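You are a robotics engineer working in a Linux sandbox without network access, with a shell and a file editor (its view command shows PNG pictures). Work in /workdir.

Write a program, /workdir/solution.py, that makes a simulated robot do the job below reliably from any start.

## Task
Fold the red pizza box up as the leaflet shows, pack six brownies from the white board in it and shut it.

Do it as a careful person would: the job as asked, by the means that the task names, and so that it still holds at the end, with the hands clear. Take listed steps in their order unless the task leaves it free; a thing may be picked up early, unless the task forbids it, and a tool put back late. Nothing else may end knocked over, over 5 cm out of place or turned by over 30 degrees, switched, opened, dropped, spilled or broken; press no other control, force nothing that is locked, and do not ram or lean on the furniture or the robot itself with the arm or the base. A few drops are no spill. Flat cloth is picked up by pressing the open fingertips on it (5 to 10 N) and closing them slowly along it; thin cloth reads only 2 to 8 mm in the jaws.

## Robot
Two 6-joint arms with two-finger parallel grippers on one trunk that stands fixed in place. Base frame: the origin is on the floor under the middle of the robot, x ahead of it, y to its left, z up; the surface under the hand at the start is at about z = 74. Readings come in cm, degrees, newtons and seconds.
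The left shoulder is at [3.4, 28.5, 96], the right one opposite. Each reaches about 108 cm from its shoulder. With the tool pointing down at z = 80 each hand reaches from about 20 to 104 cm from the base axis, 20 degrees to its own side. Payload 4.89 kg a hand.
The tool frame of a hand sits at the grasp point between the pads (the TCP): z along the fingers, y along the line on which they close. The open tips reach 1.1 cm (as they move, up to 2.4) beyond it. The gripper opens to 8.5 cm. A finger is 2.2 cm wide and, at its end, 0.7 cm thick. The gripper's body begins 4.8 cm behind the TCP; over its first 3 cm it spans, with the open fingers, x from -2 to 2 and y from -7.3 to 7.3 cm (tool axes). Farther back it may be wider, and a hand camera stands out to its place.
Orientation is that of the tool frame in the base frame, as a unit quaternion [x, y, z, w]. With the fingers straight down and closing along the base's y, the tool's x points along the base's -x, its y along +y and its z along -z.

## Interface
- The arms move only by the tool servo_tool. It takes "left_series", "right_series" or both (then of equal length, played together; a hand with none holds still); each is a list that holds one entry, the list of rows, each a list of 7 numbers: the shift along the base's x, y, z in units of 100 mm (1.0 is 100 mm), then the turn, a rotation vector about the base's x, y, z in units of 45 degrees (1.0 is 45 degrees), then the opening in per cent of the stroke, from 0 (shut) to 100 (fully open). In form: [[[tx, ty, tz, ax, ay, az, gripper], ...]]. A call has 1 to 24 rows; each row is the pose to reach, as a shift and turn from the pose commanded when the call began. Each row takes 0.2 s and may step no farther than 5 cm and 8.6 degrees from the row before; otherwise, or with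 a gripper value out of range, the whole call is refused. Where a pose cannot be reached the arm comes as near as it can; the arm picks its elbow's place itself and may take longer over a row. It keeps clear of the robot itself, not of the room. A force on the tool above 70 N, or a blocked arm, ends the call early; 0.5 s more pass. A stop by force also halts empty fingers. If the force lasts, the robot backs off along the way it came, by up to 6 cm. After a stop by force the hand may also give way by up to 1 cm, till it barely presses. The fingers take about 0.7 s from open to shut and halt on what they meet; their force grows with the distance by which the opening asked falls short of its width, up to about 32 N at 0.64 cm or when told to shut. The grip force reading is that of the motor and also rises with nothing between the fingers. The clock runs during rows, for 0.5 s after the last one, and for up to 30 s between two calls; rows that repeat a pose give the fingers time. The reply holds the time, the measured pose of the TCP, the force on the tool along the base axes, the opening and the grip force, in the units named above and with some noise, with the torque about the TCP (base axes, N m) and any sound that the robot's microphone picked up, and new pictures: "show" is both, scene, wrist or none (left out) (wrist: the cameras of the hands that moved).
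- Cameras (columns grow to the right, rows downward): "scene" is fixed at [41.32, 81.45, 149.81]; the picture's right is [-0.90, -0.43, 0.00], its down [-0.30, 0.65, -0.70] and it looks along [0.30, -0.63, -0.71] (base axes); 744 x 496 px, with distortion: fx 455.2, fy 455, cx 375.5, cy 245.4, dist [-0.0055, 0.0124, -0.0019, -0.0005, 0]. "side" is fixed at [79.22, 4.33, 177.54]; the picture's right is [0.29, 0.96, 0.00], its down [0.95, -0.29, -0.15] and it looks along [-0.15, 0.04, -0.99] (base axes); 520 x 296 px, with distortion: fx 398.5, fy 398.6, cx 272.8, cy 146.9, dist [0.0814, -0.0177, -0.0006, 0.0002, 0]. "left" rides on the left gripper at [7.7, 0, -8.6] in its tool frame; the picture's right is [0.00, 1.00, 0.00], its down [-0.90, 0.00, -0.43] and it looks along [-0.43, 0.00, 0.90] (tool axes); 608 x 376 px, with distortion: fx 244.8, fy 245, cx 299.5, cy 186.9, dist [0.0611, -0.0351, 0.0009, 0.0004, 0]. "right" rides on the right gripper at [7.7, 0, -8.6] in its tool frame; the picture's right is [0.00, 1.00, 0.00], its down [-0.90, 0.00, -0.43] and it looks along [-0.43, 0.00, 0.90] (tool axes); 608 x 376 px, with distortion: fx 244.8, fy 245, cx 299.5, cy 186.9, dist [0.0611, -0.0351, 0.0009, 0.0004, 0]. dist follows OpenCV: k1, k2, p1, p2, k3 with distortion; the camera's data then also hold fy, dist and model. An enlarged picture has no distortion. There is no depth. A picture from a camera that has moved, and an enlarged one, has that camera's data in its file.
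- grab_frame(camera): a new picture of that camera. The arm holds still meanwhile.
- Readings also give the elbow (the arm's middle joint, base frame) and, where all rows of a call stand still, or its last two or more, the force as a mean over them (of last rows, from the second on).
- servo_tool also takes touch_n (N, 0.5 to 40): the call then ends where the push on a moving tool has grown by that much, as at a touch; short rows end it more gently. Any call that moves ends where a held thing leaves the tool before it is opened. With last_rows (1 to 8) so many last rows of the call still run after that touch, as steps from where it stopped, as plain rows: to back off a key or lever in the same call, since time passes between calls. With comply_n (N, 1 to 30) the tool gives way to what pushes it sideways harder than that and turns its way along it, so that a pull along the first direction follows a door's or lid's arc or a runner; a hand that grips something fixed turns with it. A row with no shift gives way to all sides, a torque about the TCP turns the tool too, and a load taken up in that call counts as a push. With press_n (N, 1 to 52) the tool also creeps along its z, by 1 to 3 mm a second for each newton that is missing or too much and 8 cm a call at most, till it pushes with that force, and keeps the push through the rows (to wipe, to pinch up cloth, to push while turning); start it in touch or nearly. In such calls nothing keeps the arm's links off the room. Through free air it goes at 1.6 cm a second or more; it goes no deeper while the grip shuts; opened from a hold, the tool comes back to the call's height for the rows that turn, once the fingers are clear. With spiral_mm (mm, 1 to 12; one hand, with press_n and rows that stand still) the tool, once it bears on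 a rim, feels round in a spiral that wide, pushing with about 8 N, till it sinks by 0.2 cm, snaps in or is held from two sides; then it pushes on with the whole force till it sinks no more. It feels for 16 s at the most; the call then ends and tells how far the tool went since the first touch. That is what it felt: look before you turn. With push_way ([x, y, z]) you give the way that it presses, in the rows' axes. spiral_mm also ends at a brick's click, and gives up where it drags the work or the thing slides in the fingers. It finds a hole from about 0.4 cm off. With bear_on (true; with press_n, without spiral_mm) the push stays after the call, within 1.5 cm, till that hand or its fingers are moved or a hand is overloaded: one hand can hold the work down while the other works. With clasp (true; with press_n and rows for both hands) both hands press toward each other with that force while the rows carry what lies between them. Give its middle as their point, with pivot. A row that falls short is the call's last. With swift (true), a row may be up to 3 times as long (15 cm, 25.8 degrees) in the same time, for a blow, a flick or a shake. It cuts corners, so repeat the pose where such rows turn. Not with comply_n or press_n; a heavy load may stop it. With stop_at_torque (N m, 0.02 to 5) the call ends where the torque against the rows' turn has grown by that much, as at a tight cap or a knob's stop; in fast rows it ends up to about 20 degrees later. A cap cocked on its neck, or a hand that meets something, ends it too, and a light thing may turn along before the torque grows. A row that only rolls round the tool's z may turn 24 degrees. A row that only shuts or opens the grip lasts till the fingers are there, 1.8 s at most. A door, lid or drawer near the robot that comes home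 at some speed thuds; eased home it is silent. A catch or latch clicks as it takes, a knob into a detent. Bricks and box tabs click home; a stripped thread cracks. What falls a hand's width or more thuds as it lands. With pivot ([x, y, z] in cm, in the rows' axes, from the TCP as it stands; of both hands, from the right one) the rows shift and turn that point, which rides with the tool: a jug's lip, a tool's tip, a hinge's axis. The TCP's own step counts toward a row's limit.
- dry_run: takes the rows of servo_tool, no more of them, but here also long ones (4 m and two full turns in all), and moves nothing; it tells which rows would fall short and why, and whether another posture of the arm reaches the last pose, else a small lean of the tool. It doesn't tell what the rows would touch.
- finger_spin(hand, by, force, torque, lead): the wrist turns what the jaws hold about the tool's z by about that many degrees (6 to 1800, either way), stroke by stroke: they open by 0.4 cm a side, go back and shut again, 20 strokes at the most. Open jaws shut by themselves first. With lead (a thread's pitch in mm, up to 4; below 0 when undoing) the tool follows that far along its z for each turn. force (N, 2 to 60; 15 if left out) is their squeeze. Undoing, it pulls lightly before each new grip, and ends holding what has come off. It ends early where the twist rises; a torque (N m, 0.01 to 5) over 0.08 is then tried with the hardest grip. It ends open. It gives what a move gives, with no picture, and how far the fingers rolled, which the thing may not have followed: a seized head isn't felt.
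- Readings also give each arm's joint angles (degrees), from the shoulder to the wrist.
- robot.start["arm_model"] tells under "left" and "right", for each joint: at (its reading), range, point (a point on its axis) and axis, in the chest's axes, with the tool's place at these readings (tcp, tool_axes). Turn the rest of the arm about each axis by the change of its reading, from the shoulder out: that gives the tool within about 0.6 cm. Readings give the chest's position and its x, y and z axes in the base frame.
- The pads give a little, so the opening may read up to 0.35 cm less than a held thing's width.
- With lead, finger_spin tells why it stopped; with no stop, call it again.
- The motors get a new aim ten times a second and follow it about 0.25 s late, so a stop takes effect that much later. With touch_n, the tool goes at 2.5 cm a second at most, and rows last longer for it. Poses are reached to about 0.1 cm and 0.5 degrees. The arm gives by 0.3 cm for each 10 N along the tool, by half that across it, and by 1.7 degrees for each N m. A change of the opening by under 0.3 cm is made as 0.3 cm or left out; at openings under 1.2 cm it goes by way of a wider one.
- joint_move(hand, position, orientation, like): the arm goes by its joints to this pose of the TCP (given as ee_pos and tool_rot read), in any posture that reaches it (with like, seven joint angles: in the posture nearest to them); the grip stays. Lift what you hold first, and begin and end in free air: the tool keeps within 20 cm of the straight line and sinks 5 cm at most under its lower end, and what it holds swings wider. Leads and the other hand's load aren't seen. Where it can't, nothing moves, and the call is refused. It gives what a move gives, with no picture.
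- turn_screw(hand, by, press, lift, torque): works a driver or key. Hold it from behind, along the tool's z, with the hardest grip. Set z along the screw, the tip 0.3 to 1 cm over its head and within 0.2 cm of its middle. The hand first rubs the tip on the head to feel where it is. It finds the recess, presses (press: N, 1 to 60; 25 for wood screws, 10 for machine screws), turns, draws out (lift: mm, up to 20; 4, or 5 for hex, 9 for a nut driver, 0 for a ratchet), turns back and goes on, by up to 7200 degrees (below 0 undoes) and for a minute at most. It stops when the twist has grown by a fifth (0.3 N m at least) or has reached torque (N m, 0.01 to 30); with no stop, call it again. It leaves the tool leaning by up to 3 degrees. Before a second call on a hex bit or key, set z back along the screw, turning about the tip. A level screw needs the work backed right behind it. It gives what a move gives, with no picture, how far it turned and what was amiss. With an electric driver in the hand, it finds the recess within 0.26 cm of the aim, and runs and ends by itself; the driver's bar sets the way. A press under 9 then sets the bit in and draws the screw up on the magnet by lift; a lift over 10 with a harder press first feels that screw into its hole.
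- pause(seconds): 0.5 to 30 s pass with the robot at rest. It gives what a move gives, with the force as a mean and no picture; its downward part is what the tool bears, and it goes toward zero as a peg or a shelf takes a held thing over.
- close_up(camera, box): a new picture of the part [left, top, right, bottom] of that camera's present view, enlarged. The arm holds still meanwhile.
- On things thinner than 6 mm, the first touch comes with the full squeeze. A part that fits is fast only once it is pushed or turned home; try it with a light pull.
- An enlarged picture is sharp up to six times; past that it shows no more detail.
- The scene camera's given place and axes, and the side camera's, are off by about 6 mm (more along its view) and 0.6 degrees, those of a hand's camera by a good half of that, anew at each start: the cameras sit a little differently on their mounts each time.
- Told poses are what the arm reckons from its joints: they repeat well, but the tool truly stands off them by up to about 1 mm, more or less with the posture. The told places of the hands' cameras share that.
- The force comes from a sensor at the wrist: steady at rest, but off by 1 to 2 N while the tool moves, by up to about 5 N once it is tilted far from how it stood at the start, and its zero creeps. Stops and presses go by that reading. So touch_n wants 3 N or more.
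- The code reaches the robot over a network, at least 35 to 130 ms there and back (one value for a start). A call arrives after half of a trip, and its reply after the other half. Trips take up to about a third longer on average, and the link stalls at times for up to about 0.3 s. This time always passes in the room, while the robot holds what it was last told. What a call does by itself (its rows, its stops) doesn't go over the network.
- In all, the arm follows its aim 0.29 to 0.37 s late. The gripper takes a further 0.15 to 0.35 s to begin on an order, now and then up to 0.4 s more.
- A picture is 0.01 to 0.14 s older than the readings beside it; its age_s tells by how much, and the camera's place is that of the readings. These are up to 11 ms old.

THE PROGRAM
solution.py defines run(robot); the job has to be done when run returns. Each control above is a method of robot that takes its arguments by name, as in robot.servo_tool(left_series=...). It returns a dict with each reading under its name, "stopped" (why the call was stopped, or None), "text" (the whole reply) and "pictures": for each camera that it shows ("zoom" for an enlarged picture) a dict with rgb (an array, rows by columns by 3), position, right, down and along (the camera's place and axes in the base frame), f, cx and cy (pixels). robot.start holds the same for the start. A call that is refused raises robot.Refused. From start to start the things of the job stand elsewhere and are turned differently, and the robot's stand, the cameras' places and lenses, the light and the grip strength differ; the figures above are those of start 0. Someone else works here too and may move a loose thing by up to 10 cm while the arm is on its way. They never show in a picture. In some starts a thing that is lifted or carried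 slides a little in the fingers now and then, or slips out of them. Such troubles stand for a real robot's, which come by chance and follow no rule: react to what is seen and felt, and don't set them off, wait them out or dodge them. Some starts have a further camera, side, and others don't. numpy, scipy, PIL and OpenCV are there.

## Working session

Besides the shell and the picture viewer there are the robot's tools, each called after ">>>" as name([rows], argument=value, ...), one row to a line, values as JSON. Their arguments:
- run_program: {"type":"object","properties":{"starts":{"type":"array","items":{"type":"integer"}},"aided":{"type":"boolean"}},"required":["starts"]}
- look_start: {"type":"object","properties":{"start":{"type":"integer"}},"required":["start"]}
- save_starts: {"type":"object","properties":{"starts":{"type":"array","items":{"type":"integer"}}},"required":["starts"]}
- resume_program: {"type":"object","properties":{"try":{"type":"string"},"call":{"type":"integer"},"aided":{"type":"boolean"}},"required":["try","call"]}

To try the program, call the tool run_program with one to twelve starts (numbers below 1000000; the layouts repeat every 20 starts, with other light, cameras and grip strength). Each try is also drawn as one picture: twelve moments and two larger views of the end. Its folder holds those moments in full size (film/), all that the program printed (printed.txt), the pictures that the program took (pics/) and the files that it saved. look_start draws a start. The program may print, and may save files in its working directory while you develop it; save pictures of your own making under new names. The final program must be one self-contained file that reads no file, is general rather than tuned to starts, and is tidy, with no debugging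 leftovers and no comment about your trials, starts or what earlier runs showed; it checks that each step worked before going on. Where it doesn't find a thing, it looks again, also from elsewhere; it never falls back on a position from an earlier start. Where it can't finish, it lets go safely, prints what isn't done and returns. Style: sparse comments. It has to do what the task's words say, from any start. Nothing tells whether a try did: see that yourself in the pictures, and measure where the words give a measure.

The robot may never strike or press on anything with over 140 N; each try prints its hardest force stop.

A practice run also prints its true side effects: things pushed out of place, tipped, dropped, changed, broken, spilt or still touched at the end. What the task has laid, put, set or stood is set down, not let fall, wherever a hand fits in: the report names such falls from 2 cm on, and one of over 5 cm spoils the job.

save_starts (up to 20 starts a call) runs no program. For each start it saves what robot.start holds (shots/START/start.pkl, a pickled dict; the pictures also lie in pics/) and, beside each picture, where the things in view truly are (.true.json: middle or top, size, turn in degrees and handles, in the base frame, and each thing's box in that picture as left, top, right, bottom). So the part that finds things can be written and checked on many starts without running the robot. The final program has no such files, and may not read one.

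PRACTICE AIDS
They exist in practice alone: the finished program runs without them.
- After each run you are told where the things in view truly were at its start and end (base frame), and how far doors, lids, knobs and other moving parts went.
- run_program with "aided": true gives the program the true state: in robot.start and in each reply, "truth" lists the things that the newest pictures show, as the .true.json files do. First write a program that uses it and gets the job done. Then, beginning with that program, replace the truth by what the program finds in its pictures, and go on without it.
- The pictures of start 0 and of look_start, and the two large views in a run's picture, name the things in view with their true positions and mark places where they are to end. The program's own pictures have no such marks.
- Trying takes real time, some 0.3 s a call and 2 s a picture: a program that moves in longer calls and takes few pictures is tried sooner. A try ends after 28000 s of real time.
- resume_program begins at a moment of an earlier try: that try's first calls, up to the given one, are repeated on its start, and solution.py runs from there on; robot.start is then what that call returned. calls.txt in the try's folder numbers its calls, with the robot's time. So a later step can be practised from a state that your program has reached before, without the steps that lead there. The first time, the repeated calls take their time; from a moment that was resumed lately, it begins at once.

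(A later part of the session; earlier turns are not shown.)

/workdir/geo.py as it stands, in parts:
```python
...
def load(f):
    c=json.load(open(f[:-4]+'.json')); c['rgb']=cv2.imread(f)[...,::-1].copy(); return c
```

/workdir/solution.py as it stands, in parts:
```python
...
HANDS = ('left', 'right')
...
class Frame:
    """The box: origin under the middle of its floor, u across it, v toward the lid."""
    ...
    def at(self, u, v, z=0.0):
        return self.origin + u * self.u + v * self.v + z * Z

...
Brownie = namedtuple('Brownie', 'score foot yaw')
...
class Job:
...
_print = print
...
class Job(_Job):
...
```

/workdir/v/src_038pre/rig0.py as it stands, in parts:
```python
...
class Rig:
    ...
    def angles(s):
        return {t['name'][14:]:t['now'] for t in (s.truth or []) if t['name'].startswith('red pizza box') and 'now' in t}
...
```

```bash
        """Finds the box from this spot, or else from others near it."""
        away = 1 if spot.hand == 'left' else -1
        for du, dv, up in ((0, 0, 0), (-3, 4, 5), (3, 1, 9), (-6, 7, 12)):
            self.approach(spot.hand, self.stance(spot._replace(u=spot.u + du, v=spot.v + away * dv, height=spot.height + up)))
            view = self.view(spot.hand)
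            if self.locate(view, *creases):
                return view
        raise Failed('the box is not to be seen')

    def note_board(self, found):
        """Keeps the middle of the board and how far it reaches toward the box, going by its brownies."""
        found = [brownie for brownie in found if self.box.local(brownie.foot)[1] < -END_V]
        if len(found) >= 5:
            self.board = np.mean([brownie.foot for brownie in found], 0)
            self.board_reach = max(b.foot[1] + 4.5 * (abs(cosd(b.yaw)) + abs(sind(b.yaw))) for b in found)

    def survey(self):
        """Finds the blank, the table's edge and the board from high up."""
        arms, level = self.arms, TABLE + 34
        arms.together({hand: (np.append(p[:2], max(level, p[2])), q, opening) for hand, (p, q, opening) in arms.aim.items()})
        for dx, dy in ((0, 0), (10, -6), (-6, 8), (14, 8), (4, -14)):
            arms.together({hand: (np.array([44 + dx, y + dy, level]), upright(Y), STROKE) for hand, y in zip(HANDS, (28, -18))})
            left, right = map(self.view, HANDS)
            self.edge = self.edge or table_edge([left, right])
            self.box = search(left, Frame(left.eye[0] + 20, left.eye[1], 0, TABLE), self.angles, 27, range(-60, 61, 4))
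            if self.locate(left):
                self.note_board(brownies(right, right.eye + 20 * X, 32, TABLE + BOARD))
                note('survey', self.edge, self.board, self.board_reach)
                if self.edge and self.board is not None:
                    return
        raise Failed('the flat box, the brownies or the edge of the table are not to be seen')

    def calibrate(self):
        """Learns how the two cameras sit on their mounts, from three pairs of pictures of the blank."""
        pairs = [(Spot('left', -2, 14, 31, 0), Spot('right', -2, -26, 30, 0)),
                 (Spot('left', -2, 18, 25, -30), Spot('right', -2, -17, 23, 15)),
                 (Spot('left', -2, 22, 24, -80), Spot('right', -2, -14, 22, 80))]
        views = []
        for spots in pairs * 3:
            self.arms.together({spot.hand: self.stance(spot._replace(yaw=spot.yaw - self.box.yaw)) for spot in spots})
            before, pair = self.box, [self.view(hand) for hand in HANDS]
            if not self.locate(pair[0]):
                continue
            views = pair + (views if self.box.apart(before) < 1.6 else [])
            if len(views) >= 6:
                match = fit(views, self.box, self.angles, hands=HANDS, spans=(10, 5, 3, 2, 2))
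                self.compare(pair[0], match, ())
                if match.agreeing > 0.72 * match.expected:
                    self.box, self.mounts = match.box, match.mounts
                    return
                views = pair
        raise Failed('the two cameras do not agree about the box')

    # Holding and shifting the box

    def approach(self, hand, target, height=7):
        """Goes to a pose with the fingertips at least this high above the table on the way."""
        (p, q, opening), level = self.arms.aim[hand], TABLE + height + 2.4
        poses = [(np.append(p[:2], level), q, opening)] if p[2] < level - 0.5 else []
        if target[0][2] < level:
            poses.append((np.append(target[0][:2], level), *target[1:]))
        if poses or np.linalg.norm(target[0] - p) > 0.8 or (target[1] * q.inv()).magnitude() > 0.05 or opening != target[2]:
            self.arms.move(hand, *poses, target)

    def close_in(self, go, spot):
        """Brings a hand near the loose box, and again if the box was moved meanwhile."""
        for _ in range(4):
            before = self.box
            go()
            self.look(spot)
            if self.box.apart(before) < 1.2:
                return
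        raise Failed('the box does not stay in its place')

    def bear(self):
        """Lowers the holding hand onto the card and leaves it pressing there."""
        arms, (hand, newtons) = self.arms, self.holder
        if not arms.move(hand, arms.shifted(hand, -1.8 * Z), step=0.45, touch_n=5):
            raise Failed('no card under the holding hand')
        # pressing down, the arm stretches away from its shoulder; drawing it in a little undoes that
        stretch = (arms.aim[hand][0] - SHOULDER[hand]) * [1, 1, 0]
        stretch *= 0.012 * newtons / np.linalg.norm(stretch)
        rows = [arms.shifted(hand, -stretch * share) for share in (0.3, 0.6, 1, 1, 1, 1)]
        arms.play({hand: rows}, press_n=newtons, bear_on=True, push_way=[0, 0, -1])
        self.log('bear', hand)

    def hold(self, hand, v, newtons, lean, spot):
        """Pins the card to the table at a point of its middle line, while the other hand watches."""
        def above(height):
            away = self.box.v * (1 if hand == 'left' else -1)
            return pose(self.box.at(0, v, height + 0.9 * sind(lean)), upright(np.cross(away, Z), away, lean), 3.0)

        self.close_in(lambda: self.approach(hand, above(6.5)), spot)
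        self.arms.move(hand, above(6.5), above(1.2))
        self.holder = hand, newtons
        self.bear()
        self.look(spot)

    def lift_off(self, hand, height=7):
        """Lets go of any card and rises."""
        arms = self.arms
        if self.holder and self.holder[0] == hand:
            self.holder = None
        if arms.aim[hand][2] < 0.1 < arms.opening(hand):
            arms.grip(hand, 3.5)
        if arms.tip(hand)[2] < TABLE + height:
            arms.move(hand, arms.shifted(hand, (TABLE + height - arms.tip(hand)[2]) * Z), step=3)

    def drag(self, hand, goal):
        """Slides the box, which this hand holds by a wall, to another place."""
        arms, box = self.arms, self.box
        (p, q), swing = arms.measured(hand), turn(Z, goal.yaw - box.yaw)
        arms.move(hand, (p, q, 0.0), (goal.origin + swing.apply(p - box.origin), swing * q, 0.0), step=1.5)
        self.box = goal
        self.lift_off(hand)

    def shift_box(self, hand, goal, spot):
        """Takes the near wall in the left hand, or the front wall in the right, till the box stands at the goal."""
        for _ in range(3):
            box = self.box
            if box.apart(goal) < 1.8:
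                return
            if hand == 'left':
                wall = self.angles['near wall']
                grip, q = box.at(-SIDE_U - 2.4 * cosd(wall) + 0.15, 4, 2.4), upright(box.u, -box.u, 10)
            else:
                grip, q = box.at(0, -END_V + 0.3, 2.4), upright(box.v)
            self.approach(hand, pose(grip, q, 4.5))
            self.arms.move(hand, *[pose(grip, q, opening) for opening in (3, 1.5, 0, 0)])
            self.arms.grip(hand, 0)
            self.log('wall held', hand)
            if self.holder:
                self.lift_off(self.holder[0], 8)
            self.drag(hand, goal)
            self.look(spot)
        if self.box.apart(goal) > 4:
            raise Failed('the box cannot be slid to a free place')

    # Folding

    def fold(self, crease, enough, spot, work):
        """Works on a crease till the camera sees it folded far enough."""
        for attempt in range(4):
            try:
                if self.holder and self.arms.force(self.holder[0])[2] < 0.6 * self.holder[1]:
                    self.arms.move(self.holder[0], self.arms.shifted(self.holder[0], Z))
                    self.bear()
                work(attempt)
            except Failed as trouble:
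                print(f'{crease}: {trouble}')
                self.lift_off(spot.hand)
            self.look(spot, crease)
            if self.angles[crease] >= enough:
                return
        raise Failed(f'the crease "{crease}" would not fold')

    def lift_edge(self, hand, hinge, out, closing, length, push):
        """Pushes on a flat flap's cut edge and carries it up by friction. Returns where the hinge is felt to be."""
        arms, side, angle = self.arms, -PAD * np.sign(closing @ out), 32

        def beside(height):
            return pose(hinge + out * (length + 1.1) + (height - CARD / 2) * Z, upright(closing, out, -3), side=side)

        self.approach(hand, beside(0.8))
        arms.move(hand, beside(0.0), step=0.25, touch_n=3)
        self.log('table', hand)
        press = dict(press_n=push, push_way=[float(c) for c in -out])
        for way in (0.8, 0.2, 0.0, 0.0):
            arms.play({hand: [arms.shifted(hand, -way * min(k / 3, 1) * out) for k in range(1, 7)]}, **press)
            self.log('edge', hand)
            if arms.force(hand) @ out > 0.85 * push:
                break
        else:
            raise Failed('no edge to push on')
        start = arms.tip(hand, side) + arms.aim[hand][0] - arms.measured(hand)[0]
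        rows = [pose(start + length * sind(a) * Z - out * length * (1 - cosd(a)),
                     upright(closing, out, np.interp(a, [0, 10, angle], [-3, 0, LEAN])), side=side)
                for a in (0.7, 1.5, 3, 5, 7.5, 10, 13, 16, 20, 24, 28, angle)]
        arms.play({hand: rows}, **press)
        self.log('risen', hand)
        tip = arms.tip(hand, side)
        height = min(tip[2] - hinge[2] + CARD / 2 * cosd(angle), length)
        felt = (tip - hinge) @ out - np.sqrt(length ** 2 - height ** 2)
        note('felt', felt)
        if abs(felt) > 2.0 or arms.force(hand) @ out < 0.3 * push:
            raise Failed('the edge slipped off the finger')
        return hinge + felt * out

    def crease(self, hand, hinge, out, closing, length, push):
        """Carries a flat flap upright by its edge and lets it spring half way back. Returns the felt hinge."""
        hinge = self.lift_edge(hand, hinge, out, closing, length, push)

        def on_edge(a, extra):
            r = length + extra
            point = hinge + (r * cosd(a) + CARD / 2 * sind(a) - 0.4) * out + (r * sind(a) - CARD / 2 * cosd(a)) * Z
            return pose(point, upright(closing, out, LEAN), side=-PAD * np.sign(closing @ out))

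        self.arms.move(hand, *[on_edge(a, -0.25) for a in (42, 52, 62, 72, 82, 82)], on_edge(68, 0.6), on_edge(45, 1.3), on_edge(35, 2.0))
        return hinge

    def fold_flap(self, crease, hinge, out, closing, length, push, peak, seconds):
        """Bends a flap well past its mark with the back of a left finger, since it springs back."""
        arms, side = self.arms, -PAD * np.sign(closing @ out)
        if self.angles[crease] < 22:
            hinge = self.crease('left', hinge, out, closing, length, push)
            poses = []
        else:
            poses = [pose(hinge + (length + 1.5) * out + 7 * Z, upright(closing, out, LEAN), side=side)]
            self.approach('left', poses[0])
        poses.append(pose(hinge + (length + 0.9) * out + 0.6 * Z, upright(closing, out, LEAN), side=side))
        for a in np.linspace(36, peak, int(peak / 10)):
            lean = np.interp(a, [135, 170], [LEAN, 2])
            x, z = finger_on_flap(a, length, length - 1.2, lean)
            poses.append(pose(hinge + x * out + z * Z, upright(closing, out, lean), side=side))
        arms.move('left', *poses)
        self.log('peak', 'left')
        arms.wait(seconds)
        arms.move('left', arms.shifted('left', (6.5 - arms.tip('left')[2] + hinge[2]) * Z), step=1.0)

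    def fold_wall(self, sign):
        def work(_):
            box = self.box
            self.fold_flap(name, box.at(sign * SIDE_U, 1.0, CARD / 2), sign * box.u, box.u, WALL, 20, 133, 5)

        name = f'{SIDES[sign]} wall'
        self.fold(name, 66, OVER_BACK._replace(u=6 * sign), work)

    def fold_walls(self):
        self.hold('right', -3.5, 42, 30, OVER_BACK)
        self.fold_wall(-1)
        # square to the table and near its edge, there is room for a hand on every side
        self.shift_box('left', Frame(self.edge + 13.3, self.board_reach + 25.2, 0, TABLE), OVER_BACK)
        if not self.holder:
            self.hold('right', -3.5, 42, 30, OVER_BACK)
        self.fold_wall(1)

    def fold_ear(self, su, sv, spot, peak, seconds, enough):
        """Sweeps the shut fingertips round the crease of the ear at this corner."""
        def work(attempt):
            box, path = self.box, []
            for a in (-28, *np.linspace(0, peak + 4 * attempt, 11)):
                u = SIDE_U + np.interp(a, [0, 60], [1.0, 0.4]) - 3.8 * sind(a) + 1.45 * cosd(a)
                v = EAR_V + 3.8 * cosd(a) + 1.45 * sind(a)
                path.append(pose(box.at(su * u, sv * v, 2.4), self.stance(spot)[1]))
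            self.approach(spot.hand, path[0])
            self.arms.move(spot.hand, *path[1:], *path[-1:] * (5 * seconds))
            self.log('ear', spot.hand)
            self.arms.move(spot.hand, path[-3], (path[-3][0] + 4.6 * Z, *path[-3][1:]))

        self.fold(f"{SIDES[su]} {'back' if sv > 0 else 'front'} ear", enough, spot, work)

    def fold_ears(self):
        for su in (1, -1):
            self.fold_ear(su, 1, OVER_BACK, 168, 3, 87)
        self.lift_off('right')
        self.approach('right', self.stance(OVER_FRONT))
        self.hold('left', 6.5, 36, 20, OVER_FRONT)
        for su in (1, -1):
            self.fold_ear(su, -1, OVER_FRONT, 140, 2, 64)

    def curl_inner_wall(self, _):
        box, length = self.box, 5.1
        self.crease('right', box.at(0, -TOP_V - 0.3, CARD / 2), -box.v, box.v, length, 20)
        self.angles['top'] = 6.0

    def lift_front_wall(self, _):
        """Pinches the curled inner wall and swings the front wall up by it."""
        arms, box, out = self.arms, self.box, -self.box.v
        hinge = box.at(0, -END_V, CARD / 2)

        def outer_finger(outward, up, opening):
            return pose(hinge + outward * out + up * Z, upright(box.v, out, LEAN), opening, -opening / 2)

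        def pinching(wall, opening=0.0):
            inner = 75 + 0.28 * wall
            x, z = np.array([WALL, 0.65, 2.2]) @ [(cosd(a), sind(a)) for a in (wall, (wall + inner) / 2, inner)]
            return pose(hinge + x * out + (z - 0.3 * sind(wall)) * Z, upright(box.v, out, 90 - inner), opening)

        self.approach('right', outer_finger(10.8, 1.2, 6.0), 9)
        arms.move('right', outer_finger(8.5, 1.4, 6.0), outer_finger(7.2, 1.8, 4.5), outer_finger(6.5, 2.2, 2.5), pinching(0, 1.0), pinching(0))
        arms.grip('right', 0)
        self.log('pinched', 'right')
        arms.move('right', *map(pinching, np.linspace(0, 92, 13)))
        self.log('front up', 'right')
        p, q, opening = pinching(92, 3.0)
        arms.move('right', *[(p, q, opening)] * 3, (p + 4 * Z, q, opening))

    def raise_front(self):
        self.fold('inner', 18, OVER_FRONT, self.curl_inner_wall)
        self.fold('front', 32, OVER_FRONT, self.lift_front_wall)

    def roll_inner_wall(self):
        """Rolls the inner wall over the ears, from hand to hand, and presses its tabs into the floor."""
        arms, box, out = self.arms, self.box, -self.box.v
        hinge = box.at(0, -END_V, CARD / 2)
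        q = {'right': upright(-box.u, out, 30), 'left': upright(box.u, out, -30)}

        def finger(hand, u, outward, up):
            return pose(hinge + u * box.u + outward * out + up * Z, q[hand])

        def rolling(hand, a, radius, gap=0.0, eased=0.0):
            normal, width = np.array([cosd(a), sind(a)]), np.array([cosd(30), sind(30) * (1 if hand == 'left' else -1)])
            knee = np.array([eased - 0.65 * sind(a / 2), WALL + 0.65 * cosd(a / 2)])
            point = knee + radius * np.array([-sind(a), cosd(a)]) + (CARD / 2 + gap + 1.1 * abs(width @ normal)) * normal
            return finger(hand, 5 if hand == 'left' else -3.5, *point)

        def astride(opening, outward, up=2.4):
            return pose(hinge - 5 * box.u + outward * out + up * Z, upright(box.v, -box.u, 12), opening, -opening / 2)

        slopes = np.cumsum([self.angles[name] for name in ('front', 'top', 'inner')])
        reach, height = np.array([WALL, 0.65, INNER]) @ np.column_stack([cosd(slopes), sind(slopes)])
        sweep = min(7.2, height - 1.3)
        self.approach('right', finger('right', -3.5, reach + 3, sweep), 10.5)
        arms.move('right', *[finger('right', -3.5, x, up) for x, up in np.linspace((reach + 1.4, sweep), (-1, 7.2), 7)],
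                  *[rolling('right', a, 3.5, eased=eased) for a, eased in ((50, 0), (60, 0), (70, 0.6), (80, 0.9))])
        self.log('roll', 'right')
        self.lift_off('left', 4)
        self.approach('left', rolling('left', 90, 3.0, 2.5), 7.5)
        arms.move('left', rolling('left', 90, 3.0))
        self.log('taken', 'left')
        self.snap('taken', hinge)
        arms.move('right', arms.shifted('right', 1.5 * Z), finger('right', -6, -1, 9), astride(8, 1.5, 8.5), astride(8, 1.3), astride(8, 0.3))
        arms.move('left', *[rolling('left', a, np.interp(a, [90, 120, 150], [3.0, 3.6, 3.2])) for a in np.linspace(100, 150, 7)], touch_n=25)
        self.log('roll', 'left')
        self.snap('roll', hinge)
        arms.move('right', *[astride(opening, 0.3) for opening in np.linspace(7, 1, 14)], *[(*astride(1, 0.2)[:2], 0.0)] * 3)
        self.log('pinched', 'right')
        p, leaning, _ = pose(hinge + 6 * box.u - 0.5 * out + 6.4 * Z, upright(box.u, out, -15))
        arms.move('left', finger('left', 6, -5, 5), finger('left', 6, -4.5, 8), (p + 1.5 * Z, leaning, 0.0), (p, leaning, 0.0))
        self.log('pinched', 'right')
        self.snap('pinched', hinge)
        arms.clicks = 0
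        arms.press('right', 25, 6, bear_on=True)
        self.log('bearing', 'right')
        arms.move('left', arms.shifted('left', -1.8 * Z), step=0.45, touch_n=5)
        for _ in range(4):
            arms.press('left', 52, 8)
            self.log('pressed', 'left')
            if arms.clicks >= 2:
                break
        arms.press('left', 45, 4)
        arms.move('left', arms.shifted('left', 4 * Z), finger('left', 3, -12, 10))

    def latch_front(self):
        for _ in range(3):
            try:
                self.roll_inner_wall()
            except Failed as trouble:
                print(f'inner wall: {trouble}')
            if self.arms.clicks:
                self.fixed = LATCHED
                self.angles.update(LATCHED)
                return
            for hand in HANDS:
                self.lift_off(hand, 11)
            self.angles.update(top=50.0, inner=50.0)
            self.approach('right', self.stance(OVER_FRONT))
            self.look(OVER_FRONT, 'front', 'inner')
            self.hold('left', 6.5, 30, 20, OVER_FRONT)
        raise Failed('the tabs did not click home')

    def fold_lid_flaps(self):
        def wing(sign, attempt):
            box = self.box
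            self.fold_flap(f'{SIDES[sign]} wing', box.at(sign * WING_U, 24, CARD / 2), sign * box.u, box.u, WING, 22, 110, 0.5)

        def flap(attempt):
            box = self.box
            self.fold_flap('flap', box.at(0, LID_V + LID_LENGTH, CARD / 2), box.v, box.v, FLAP, 22, 178 + 2 * attempt, 5)

        goal = Frame(self.edge + 14.3, self.board_reach + 15.8, 0, TABLE)
        self.drag('right', goal)
        self.approach('left', self.stance(OVER_LID), 12)
        self.look(OVER_FLOOR)
        self.shift_box('right', goal, OVER_FLOOR)
        self.hold('right', 18, 45, 30, OVER_LID)
        # the wings are left splayed, so that they wedge the lid shut
        for sign in SIDES:
            self.fold(f'{SIDES[sign]} wing', 45, OVER_LID._replace(u=8 * sign, v=29, height=20), lambda attempt: wing(sign, attempt))
        self.fold('flap', 95, OVER_FLAP, flap)

    # The lid

    def lid_point(self, wall, lid, radius=LID_LENGTH):
        """A point of the lid's middle line, with the back wall and the lid at these angles to the table."""
        return self.box.at(0, END_V + WALL * cosd(wall) + radius * cosd(lid), CARD / 2 + WALL * sind(wall) + radius * sind(lid))

    def outside(self, angle):
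        return sind(angle) * self.box.v - cosd(angle) * Z

    def behind_lid(self, angle, radius=None):
        """The left fingertips against the lid's outer face, when it stands at this angle to the table."""
        q = upright(-self.box.u, self.box.v, np.interp(angle, [40, 170], [50, 8]))
        point = self.lid_point(min(angle, 90), angle, radius or np.interp(angle, [20, 85], [16.5, 11]))
        return pose(point + CARD / 2 * self.outside(angle) - q.apply([1.1, 0, 0]), q)

    def beyond_lid(self, angle, height):
        p, q, opening = self.behind_lid(angle)
        return p + 7 * self.box.v + height * Z, q, opening

    def lift_lid(self):
        """Lifts the lid by its flap, so that it stays up far enough for a finger to get under it."""
        arms, box = self.arms, self.box

        def on_flap(a, opening=0.0, depth=1.3):
            lid = a + min(a / 4, 4)
            along = cosd(lid + 100) * box.v + sind(lid + 100) * Z
            return pose(self.lid_point(a, lid) + depth * along, upright(box.v, -box.v, lid + 10), opening)

        self.approach('left', on_flap(0, 4.0, 5.5), 6)
        arms.move('left', on_flap(0, 4.0), on_flap(0, 2.5), on_flap(0, 1.0), on_flap(0))
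        arms.grip('left', 0)
        arms.move('left', *map(on_flap, np.linspace(0, 55, 10)[1:]), *[on_flap(55)] * 15)
        self.log('lid lifted', 'left')
        held = arms.opening('left') > 0.12
        arms.move('left', *map(on_flap, np.linspace(49, 22, 5)), *[on_flap(22, 3.0)] * 4, on_flap(22, 3.0, 7))
        return held

    def raise_lid(self):
        arms = self.arms
        for _ in range(3):
            if self.angles['back'] < 12:
                self.lift_off('right')
                self.hold('right', -3, 22, 35, OVER_FLAP)
                if not self.lift_lid():
                    self.look(OVER_FLAP._replace(height=26), 'back')
                    continue
            arms.move('left', self.beyond_lid(6, 17), self.beyond_lid(6, 1), *map(self.behind_lid, np.linspace(6, 122, 17)))
            self.log('lid up', 'left')
            arms.wait(6)
            arms.move('left', *map(self.behind_lid, np.linspace(110, 40, 8)), self.beyond_lid(40, 3), self.beyond_lid(25, 22))
            self.lift_off('right')
            self.angles.update(back=39.0, lid=12.0)
            self.look(OVER_FLOOR, 'back')
            if self.angles['back'] >= 28:
                return
        raise Failed('the back wall would not come up')

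    def on_wing(self, angle, offset, radius=12.0):
        """A corner of the shut right fingers beside the near wing, `offset` out from its crease."""
        box = self.box
        q = upright(cosd(20) * box.v - sind(20) * box.u, -0.6 * box.u - 0.8 * box.v, 35)
        point = self.lid_point(90, angle, radius) - (WING_U + offset) * box.u - 2.2 * self.outside(angle)
        return pose(point - q.apply([-1.1, -PAD, 0]), q)

    def at_corner(self, angle, inset, twist=29, radius=12.0):
        """One left finger behind the lid, `inset` from its far edge; the twist brings the other round to the far wing."""
        box, opening = self.box, 4.8
        q = turn(cosd(angle) * box.v + sind(angle) * Z, -twist) * self.behind_lid(angle)[1]
        point = self.lid_point(90, angle, radius) + (WING_U - inset) * box.u + CARD / 2 * self.outside(angle)
        return pose(point - q.apply([1.1, 0, 0]), q, opening, opening / 2)

    def lower_lid(self):
        """Tips the lid forward, squeezes both wings in between the walls and presses it down."""
        arms, behind, corner = self.arms, self.behind_lid, self.at_corner

        def wings(angle, offset):
            radius = np.interp(angle, [115, 140], [12, 12.7])
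            return {'left': corner(angle, 4.2 - offset, radius=radius), 'right': self.on_wing(angle, offset, radius)}

        def aside(u, v, height):
            return pose(self.box.at(u, v, height), self.on_wing(112, 0)[1])

        low = min(25, max(6, self.angles['back'] - 12))
        self.close_in(lambda: arms.move('left', self.beyond_lid(low, 17), self.beyond_lid(low, 1)), OVER_FLOOR)
        arms.move('right', aside(-17, -4, 16))
        arms.move('left', *map(behind, np.linspace(low, 100, 14)), behind(106, 12))
        self.log('lid up', 'left')
        arms.move('left', corner(108, 7, 0), corner(110, 2.3, 0), corner(112, 2.3), step=2.5)
        self.snap('cradled', self.lid_point(90, 120, 8))
        arms.move('right', self.on_wing(112, 4), self.on_wing(112, 1.9))
        arms.together(*[wings(112, offset) for offset in (1.4, 0.9, 0.4, -0.1, -0.5, -0.8)])
        self.log('squeezed', 'left')
        self.log('squeezed', 'right')
        self.snap('squeezed', self.lid_point(90, 120, 8))
        arms.together(*[wings(angle, -0.8) for angle in range(116, 157, 4)])
        self.log('carried', 'left')
        self.log('carried', 'right')
        self.snap('carried', self.lid_point(90, 120, 8))
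        arms.together(wings(156, 0.5), wings(156, 1.9))
        arms.move('right', self.on_wing(156, 4, 12.7), aside(-15, -12, 12), aside(-10, -24, 18))
        arms.move('left', corner(150, 2.3, 0, 12.7), corner(150, 7, 0, 13), behind(150, 13.5))
        self.snap('over', self.lid_point(90, 120, 8))
        arms.move('left', *[behind(angle, 13.5) for angle in (156, 160, 163, 166, 169, 172, 176, 180)], touch_n=15)
        self.log('lid down', 'left')
        arms.press('left', 12, 6)
        self.log('pressed', 'left')
        self.snap('pressed', self.lid_point(90, 120, 8))
        arms.wait(3)
        arms.move('left', arms.shifted('left', 3 * Z), step=0.75)

    def shut_lid(self):
        for _ in range(3):
            before = dict(self.angles)
            self.lower_lid()
            self.angles.update(SHUT)
            self.approach('left', self.stance(OVER_TOP), 22)
            self.arms.wait(3)
            if self.locate(self.view('left'), share=0.75) and self.angles['back'] + self.angles['lid'] > 177:
                return
            self.angles = before
            self.look(OVER_FLOOR, 'back', 'lid')
        raise Failed('the lid does not stay shut')

    # Packing

    def is_packed(self, brownie):
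        u, v, _ = self.box.local(brownie.foot)
        return abs(u) < SIDE_U - 1 and abs(v) < END_V - 1

    def take_stock(self):
        """The brownies in the box, and those seen outside it."""
        view = self.look(OVER_FLOOR)
        packed = [b for b in brownies(view, self.box.origin, 11, TABLE + CARD) if self.is_packed(b)]
        waiting = [b for b in brownies(view, self.box.at(4, -20), 26, TABLE + BOARD) if not self.is_packed(b)]
        note('stock', len(packed), len(waiting), [(round(b.score, 2), self.box.local(b.foot)[:2].round(1).tolist()) for b in packed + waiting])
        return packed, waiting

    def find_waiting(self):
        for dx, dy in ((1, 0), (-7, 8), (9, -8), (-7, -8), (9, 8)):
            self.approach('right', pose(self.board + [dx, dy, 20], upright(Y), STROKE))
            view = self.view('right')
            waiting = [b for b in brownies(view, view.eye + 8 * X, 28, TABLE + BOARD) if not self.is_packed(b)]
            if waiting:
                return waiting
        return []

    def gripping(self, brownie, others):
        """The way to hold the hand over a brownie: closing along the box if that leaves room for the fingers."""
        def room(yaw):
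            gaps = []
            for finger in brownie.foot + np.outer((-3.8, 3.8), turn(Z, yaw).apply(Y)):
                u, v, _ = self.box.local(finger)
                gaps.append(abs(max(abs(u) - SIDE_U, abs(v) - 9.7)) - 1.5)
                gaps += [np.linalg.norm((finger - b.foot)[:2]) - 3.3 for b in others if np.linalg.norm(b.foot - brownie.foot) > 2.5]
            return min(0.2, *gaps)

        offset = (brownie.yaw - self.box.yaw + 45) % 90 - 45
        yaw = max(self.box.yaw + offset, self.box.yaw + offset - np.copysign(90, offset), key=room)
        return upright(turn(Z, yaw).apply(Y))

    def in_hand(self):
        """The view, and where the held brownie's foot is from the fingertips, in the tool's axes."""
        view, (_, q), tip = self.view('right'), self.arms.measured('right'), self.arms.tip('right')
        for brownie in brownies(view, tip, 3.5, tip[2] - 0.7, 1.8, 0.8):
            offset = q.inv().apply(brownie.foot - tip)
            note('in hand', brownie.score, offset)
            if abs(offset[0]) < 2 and abs(offset[1]) < 0.8:
                return view, offset
        raise Failed('the brownie is not in the hand')

    def pick(self, brownie, others):
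        arms = self.arms
        for _ in range(3):
            above = pose(np.append(brownie.foot[:2], TABLE + 7), self.gripping(brownie, others), WIDE)
            self.approach('right', above)
            view = self.view('right')
            level = TABLE + (CARD if self.is_packed(brownie) else BOARD)
            near = brownies(view, brownie.foot, 13, level)
            if not near:
                raise Failed('the brownie is gone')
            before, brownie = brownie, min(near, key=lambda b: np.linalg.norm(b.foot - brownie.foot))
            note('over', brownie.score, brownie.foot, brownie.foot - before.foot, brownie.yaw)
            if np.linalg.norm((brownie.foot - before.foot)[:2]) < 2:
                break
        foot = np.append(brownie.foot[:2], level)
        p, q, _ = pose(foot + 0.5 * Z, self.gripping(brownie, others), SQUEEZE)
        arms.move('right', (p + 3.2 * Z, q, WIDE), (p, q, WIDE), (p, q, 5.0), step=3)
        arms.grip('right', SQUEEZE)
        self.log('brownie', 'right')

    def carry(self, slot):
        """Takes the gripped brownie just clear of the front wall and sets it down at a place in the box."""
        arms = self.arms

        def holding(foot, offset, q=None):
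            q = upright(self.box.v) if q is None else q
            return pose(foot - q.apply(offset), q, SQUEEZE)

        clear, (p, q, _) = TABLE + 5.8, arms.aim['right']
        arms.carrying = True
        arms.move('right', (p + 2.2 * Z, q, SQUEEZE), step=1.5)
        _, offset = self.in_hand()
        arms.move('right', holding(np.append((arms.tip('right') + q.apply(offset))[:2], clear), offset, q),
                  holding(self.box.at(*slot, 5.8), offset), step=3)
        for _ in range(3):
            before, (view, offset) = self.box, self.in_hand()
            if not self.locate(view, share=0.45) or self.box.apart(before) < 1.2:
                break
            arms.move('right', holding(self.box.at(*slot, 5.8), offset), step=3)
        arms.move('right', *[holding(self.box.at(*slot, CARD + up), offset) for up in (3.5, 1, 0.4, 0.05)], step=3)
        arms.carrying = False
        self.log('set', 'right')
        arms.grip('right', 5.6)
        arms.move('right', arms.shifted('right', 6.5 * Z), step=3)

    def pack(self):
        def blocks(brownie, slot):
            half = BROWNIE / 2 * (abs(cosd(brownie.yaw - self.box.yaw)) + abs(sind(brownie.yaw - self.box.yaw)))
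            return (np.abs(self.box.local(brownie.foot)[:2] - slot) < half + np.array([2.3, 3.4])).all()

        for _ in range(14):
            packed, waiting = self.take_stock()
            if len(packed) >= 6:
                return
            strays = [b for b in packed if sum(blocks(b, slot) for slot in SLOTS) > 1]
            waiting = strays or waiting or self.find_waiting()
            if not waiting:
                continue
            brownie = min(waiting, key=lambda b: np.linalg.norm(b.foot - self.box.origin))
            free = [slot for slot in SLOTS if not any(blocks(b, slot) for b in packed if b is not brownie)]
            if not free:
                raise Failed('no free place in the box')
            try:
                self.pick(brownie, packed + waiting)
                self.carry(free[0])
            except Failed as trouble:
                print(f'brownie: {trouble}')
                self.unhand()
        raise Failed(f'only {len(packed)} brownies are in the box')

    def unhand(self):
        """Opens the right hand, having set down what may still be in it."""
        arms = self.arms
        if arms.carrying:
            arms.carrying = False
            arms.move('right', arms.shifted('right', (TABLE + 3.7 - arms.tip('right')[2]) * Z), step=0.6, touch_n=3)
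            arms.grip('right', WIDE)
        self.lift_off('right')

    def stand_back(self):
        self.unhand()
        for hand in HANDS:
            self.lift_off(hand, 18)


def run(robot):
    job = Job(robot)
    stages = [('finding the box', job.survey), ('measuring it', job.calibrate), ('side walls', job.fold_walls),
              ('ears', job.fold_ears), ('front wall', job.raise_front), ('inner wall and tabs', job.latch_front),
              ('wings and flap of the lid', job.fold_lid_flaps), ('back wall', job.raise_lid),
              ('packing six brownies', job.pack), ('shutting the lid', job.shut_lid)]
    try:
        while stages:
            stages[0][1]()
            stages.pop(0)
        print('The box is folded, packed with six brownies and shut.')
    except (Failed, robot.Refused) as trouble:
        print(f"Stopped: {trouble}. Not done: {', '.join(name for name, _ in stages)}.")
    try:
        job.stand_back()
    except (Failed, robot.Refused) as trouble:
        print(f'The hands could not be drawn clear: {trouble}')
EOF
cat > src/dev.py <<'EOF'


import os, pickle, time, traceback
np.set_printoptions(precision=2, suppress=True, linewidth=200)
_LOG = open('log.txt', 'w', buffering=1)
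START = int(re.search(r'start(\d+)', os.getcwd()).group(1))
_NAMES = {'left side': 'near wall', 'right side': 'far wall', 'left front ear': 'near front ear', 'right front ear': 'far front ear', 'left back ear': 'near back ear', 'right back ear': 'far back ear', 'front wall': 'front', 'wall top': 'top', 'inner wall': 'inner', 'back wall': 'back', 'lid': 'lid', 'left lid wing': 'near wing', 'right lid wing': 'far wing', 'lid flap': 'flap'}
def _abbr(n): return ''.join(w[0] for w in n.split()).upper() + ('g' if 'wing' in n else '') if ' ' in n else n
def note(*a): print('   ', *[np.round(x, 2) if isinstance(x, (float, np.ndarray)) else x for x in a], file=_LOG)
_print = print
def print(*a, **k):
    _print(*a, **k)
    if 'file' not in k: _print('  !!', *a, file=_LOG)
def _proj(c, P):
    d = np.asarray(P, float) - c['position']; z = max(d @ c['along'], 1e-3)
    return c['cx'] + c['f'] * (d @ c['right']) / z, c['cy'] + c['f'] * (d @ c['down']) / z
def _true(truth):
    T = {t['name']: t for t in truth or []}
    return T.get('red pizza box'), {_NAMES[k[14:]]: t['now'] for k, t in T.items() if k.startswith('red') and k[14:] in _NAMES and 'now' in t}
_Job = Job
class Job(_Job):
    snaps, cam, half, nview = True, 'scene', 17, 0
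    def log(self, tag, hand):
        a = self.arms; b = self.box; r = a.reading; M = np.column_stack([b.u, b.v, Z])
        extra = [l[:100] for l in r['text'].split('\n')[1:] if 'heard' in l]
        print(f"{r['time']:.0f} {tag} {hand[0]} tip={b.local(a.tip(hand))} F={np.round(a.force(hand) @ M,1)} op={a.opening(hand)} gf={r[hand+'_finger_force']} oF={np.round(a.force(HANDS[hand=='left']) @ M,0)}", (r['stopped'] or '')[:60], *extra, file=_LOG)
    def view(self, hand):
        r = self.robot.grab_frame(camera=hand); p = r['pictures'][hand]; self.nview += 1
        v = View(hand, p, self.mounts[hand]); v.truth, v.n = r.get('truth'), self.nview
        q = dict(p); q['png'] = cv2.imencode('.png', q.pop('rgb')[..., ::-1])[1]
        state = dict(box=self.box and (*self.box.origin[:2], self.box.yaw), angles=self.angles, fixed=self.fixed, mounts=self.mounts, edge=self.edge, board=self.board, board_reach=self.board_reach, holder=self.holder)
        pickle.dump(dict(hand=hand, pic=q, truth=v.truth, state=state, time=self.arms.reading['time'], aim={h: (a[0], a[1].as_quat(), a[2]) for h, a in self.arms.aim.items()}), open(f'view{self.nview:03d}.pkl', 'wb'))
        return v
    def compare(self, view, m, creases):
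        b, ta = _true(view.truth)
        err = '' if b is None else f"err={m.box.origin[:2] - b['centre'][:2]} {m.box.yaw - b['yaw']:.1f}"
        ang = ' '.join(f"{_abbr(n)}={m.angles[n]:.0f}/{ta.get(n, float('nan')):.0f}" for n in CREASES if n in creases or abs(m.angles[n] - ta.get(n, m.angles[n])) > 5)
        print(f"{self.arms.reading['time']:.0f} look#{view.n} {view.hand[0]} {m.box.origin[:2]} {m.box.yaw:.1f} q={m.agreeing}/{m.expected}={m.agreeing / max(1, m.expected):.2f} d={m.doubt:.2f} {err} {ang}", file=_LOG)
    def snap(self, tag, P):
        if not self.snaps: return
        if not hasattr(self, 'cams'): self.cams = self.robot.start.get('pictures', {}).get(self.cam) or self.robot.grab_frame(camera=self.cam)['pictures'][self.cam]; self.nsnap = 0
        c = self.cams; u, v = _proj(c, P); w = self.half * c['f'] / np.linalg.norm(P - c['position'])
        H, W = c['rgb'].shape[:2]; h = w * H / W; u = np.clip(u, w, W - w); v = np.clip(v, h, H - h)
        r = self.robot.close_up(camera=self.cam, box=[int(max(0, u - w)), int(max(0, v - h)), int(min(W, u + w)), int(min(H, v + h))])
        self.nsnap += 1
        cv2.imwrite(f"s{self.nsnap:02d}_{tag.replace(' ', '_')}.jpg", r['pictures']['zoom']['rgb'][..., ::-1])
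        b, ta = _true(r.get('truth'))
        print(f"    [{self.nsnap}] {tag}:", ' '.join(f'{_abbr(n)}={a:.0f}' for n, a in ta.items() if n not in self.fixed), b and (b['centre'], b['yaw'], b['tilt']), file=_LOG)
    def stand_back(self):
        super().stand_back()
        if self.box: self.snap('end', self.box.at(0, 0, 3))

def resumed(robot, path):
    if 'left_ee_pos' not in robot.start:
        robot.start.update({k: v for k, v in robot.pause(seconds=0.5).items() if k != 'pictures'})
    job = Job(robot); d = pickle.load(open(path, 'rb')); s = d['state']
    job.__dict__.update(s); job.box = Frame(*s['box'], TABLE)
    for h in HANDS: job.arms.aim[h] = (*job.arms.aim[h][:2], d['aim'][h][2])
    return job
_run = run
def run(robot):
    try: (globals().get('main') or _run)(robot)
    except Exception: print(traceback.format_exc()); raise
EOF
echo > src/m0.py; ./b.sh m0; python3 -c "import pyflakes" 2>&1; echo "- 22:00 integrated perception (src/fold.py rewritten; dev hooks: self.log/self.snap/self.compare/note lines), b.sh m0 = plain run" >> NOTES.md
```

```text
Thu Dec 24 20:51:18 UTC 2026
Traceback (most recent call last):
  File "<string>", line 1, in <module>
    import pyflakes
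ModuleNotFoundError: No module named 'pyflakes'
```

```bash
cd /workdir; cat > v/mock.py <<'EOF'
import sys,os,pickle
os.makedirs('/tmp/mock_start7',exist_ok=True); os.chdir('/tmp/mock_start7')
exec(open('/workdir/solution.py').read())
class R:
    class Refused(Exception): pass
    def __init__(s):
        s.start=pickle.load(open('/workdir/shots/7/start.pkl','rb')); s.r={k:v for k,v in s.start.items()}; s.r.update(stopped=None,text=''); s.calls=0
    def pause(s,seconds): s.r=dict(s.r,time=s.r['time']+seconds,stopped=None,text=''); return s.r
    def servo_tool(s,**k):
        r=dict(s.r,stopped=None,text=''); s.calls+=1
        for h in HANDS:
            if h+'_series' not in k: continue
            rows=np.array(k[h+'_series'][0]); assert 1<=len(rows)<=24
            a=np.vstack([np.zeros(6),rows[:,:6]])
            assert np.linalg.norm(np.diff(a[:,:3],axis=0),axis=1).max()<=0.5,'step'
            Q=Rotation.from_rotvec(a[:,3:]*45,degrees=True); assert np.degrees((Q[1:]*Q[:-1].inv()).magnitude()).max()<=8.6,'turn'
            p,q,_=job.arms.aim[h]
            F=-np.array(k['push_way'])*k['press_n'] if 'press_n' in k else np.zeros(3)
            q=Q[-1]*q; al=q.apply(Z)
            r[h+'_ee_pos']=list(p+rows[-1,:3]*10+0.015*(F+(F@al)*al)); r[h+'_tool_rot']=list(q.as_quat()); r[h+'_opening']=max(0.0,rows[-1,6]*.085) or 0.0
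            r[h+'_force']=list(F); n=len(rows)
        r['time']+=0.5+0.2*n
        if 'touch_n' in k: r['stopped']='touch'
        if k.get('press_n')==52: r['text']='x\n heard: click, click'
        s.r=r; return r
    def grab_frame(s,camera): return dict(pictures={camera:s.start['pictures'][camera]})
E={'inner':29,'front':45,'flap':100,'back':39,'lid':12}
robot=R(); job=Job(robot); job.snaps=False
def loc(view,*cs,share=0):
    for c in cs: job.angles[c]=E.get(c,90)
    return True
job.locate=loc; job.view=lambda h:None
job.box=Frame(56,22,30,74); job.edge=40; job.board=np.array([60,-19,75.]); job.board_reach=-9.5
pk=[]; wt=[Brownie(1,np.array([54+8*i,-15-8*j,75.]),-5) for i in range(3) for j in range(2)]
job.take_stock=lambda:(list(pk),list(wt))
def brownies(view,c,half,level,*a): return [Brownie(1,np.array([*c[:2],level]),3)]
oc=job.carry
def carry(slot): oc(slot); wt.pop(); pk.append(Brownie(1,job.box.at(*slot),0)); _print(slot)
job.carry=carry
ol=job.lift_lid; job.lift_lid=lambda: ol() or True
for f in (job.fold_walls,job.fold_ears,job.raise_front,job.latch_front,job.fold_lid_flaps,job.raise_lid,job.pack,job.shut_lid,job.stand_back):
    f(); _print(f.__name__,round(robot.r['time']),robot.calls)
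EOF
python3 v/mock.py
```

```text
fold_walls 67 32
fold_ears 115 56
raise_front 135 68
latch_front 163 82
fold_lid_flaps 232 114
raise_lid 272 129
(5.4, 4.0)
(0.0, 4.0)
(-5.4, 4.0)
(5.4, -2.9)
(0.0, -2.9)
(-5.4, -2.9)
pack 332 177
shut_lid 368 192
stand_back 368 192
```

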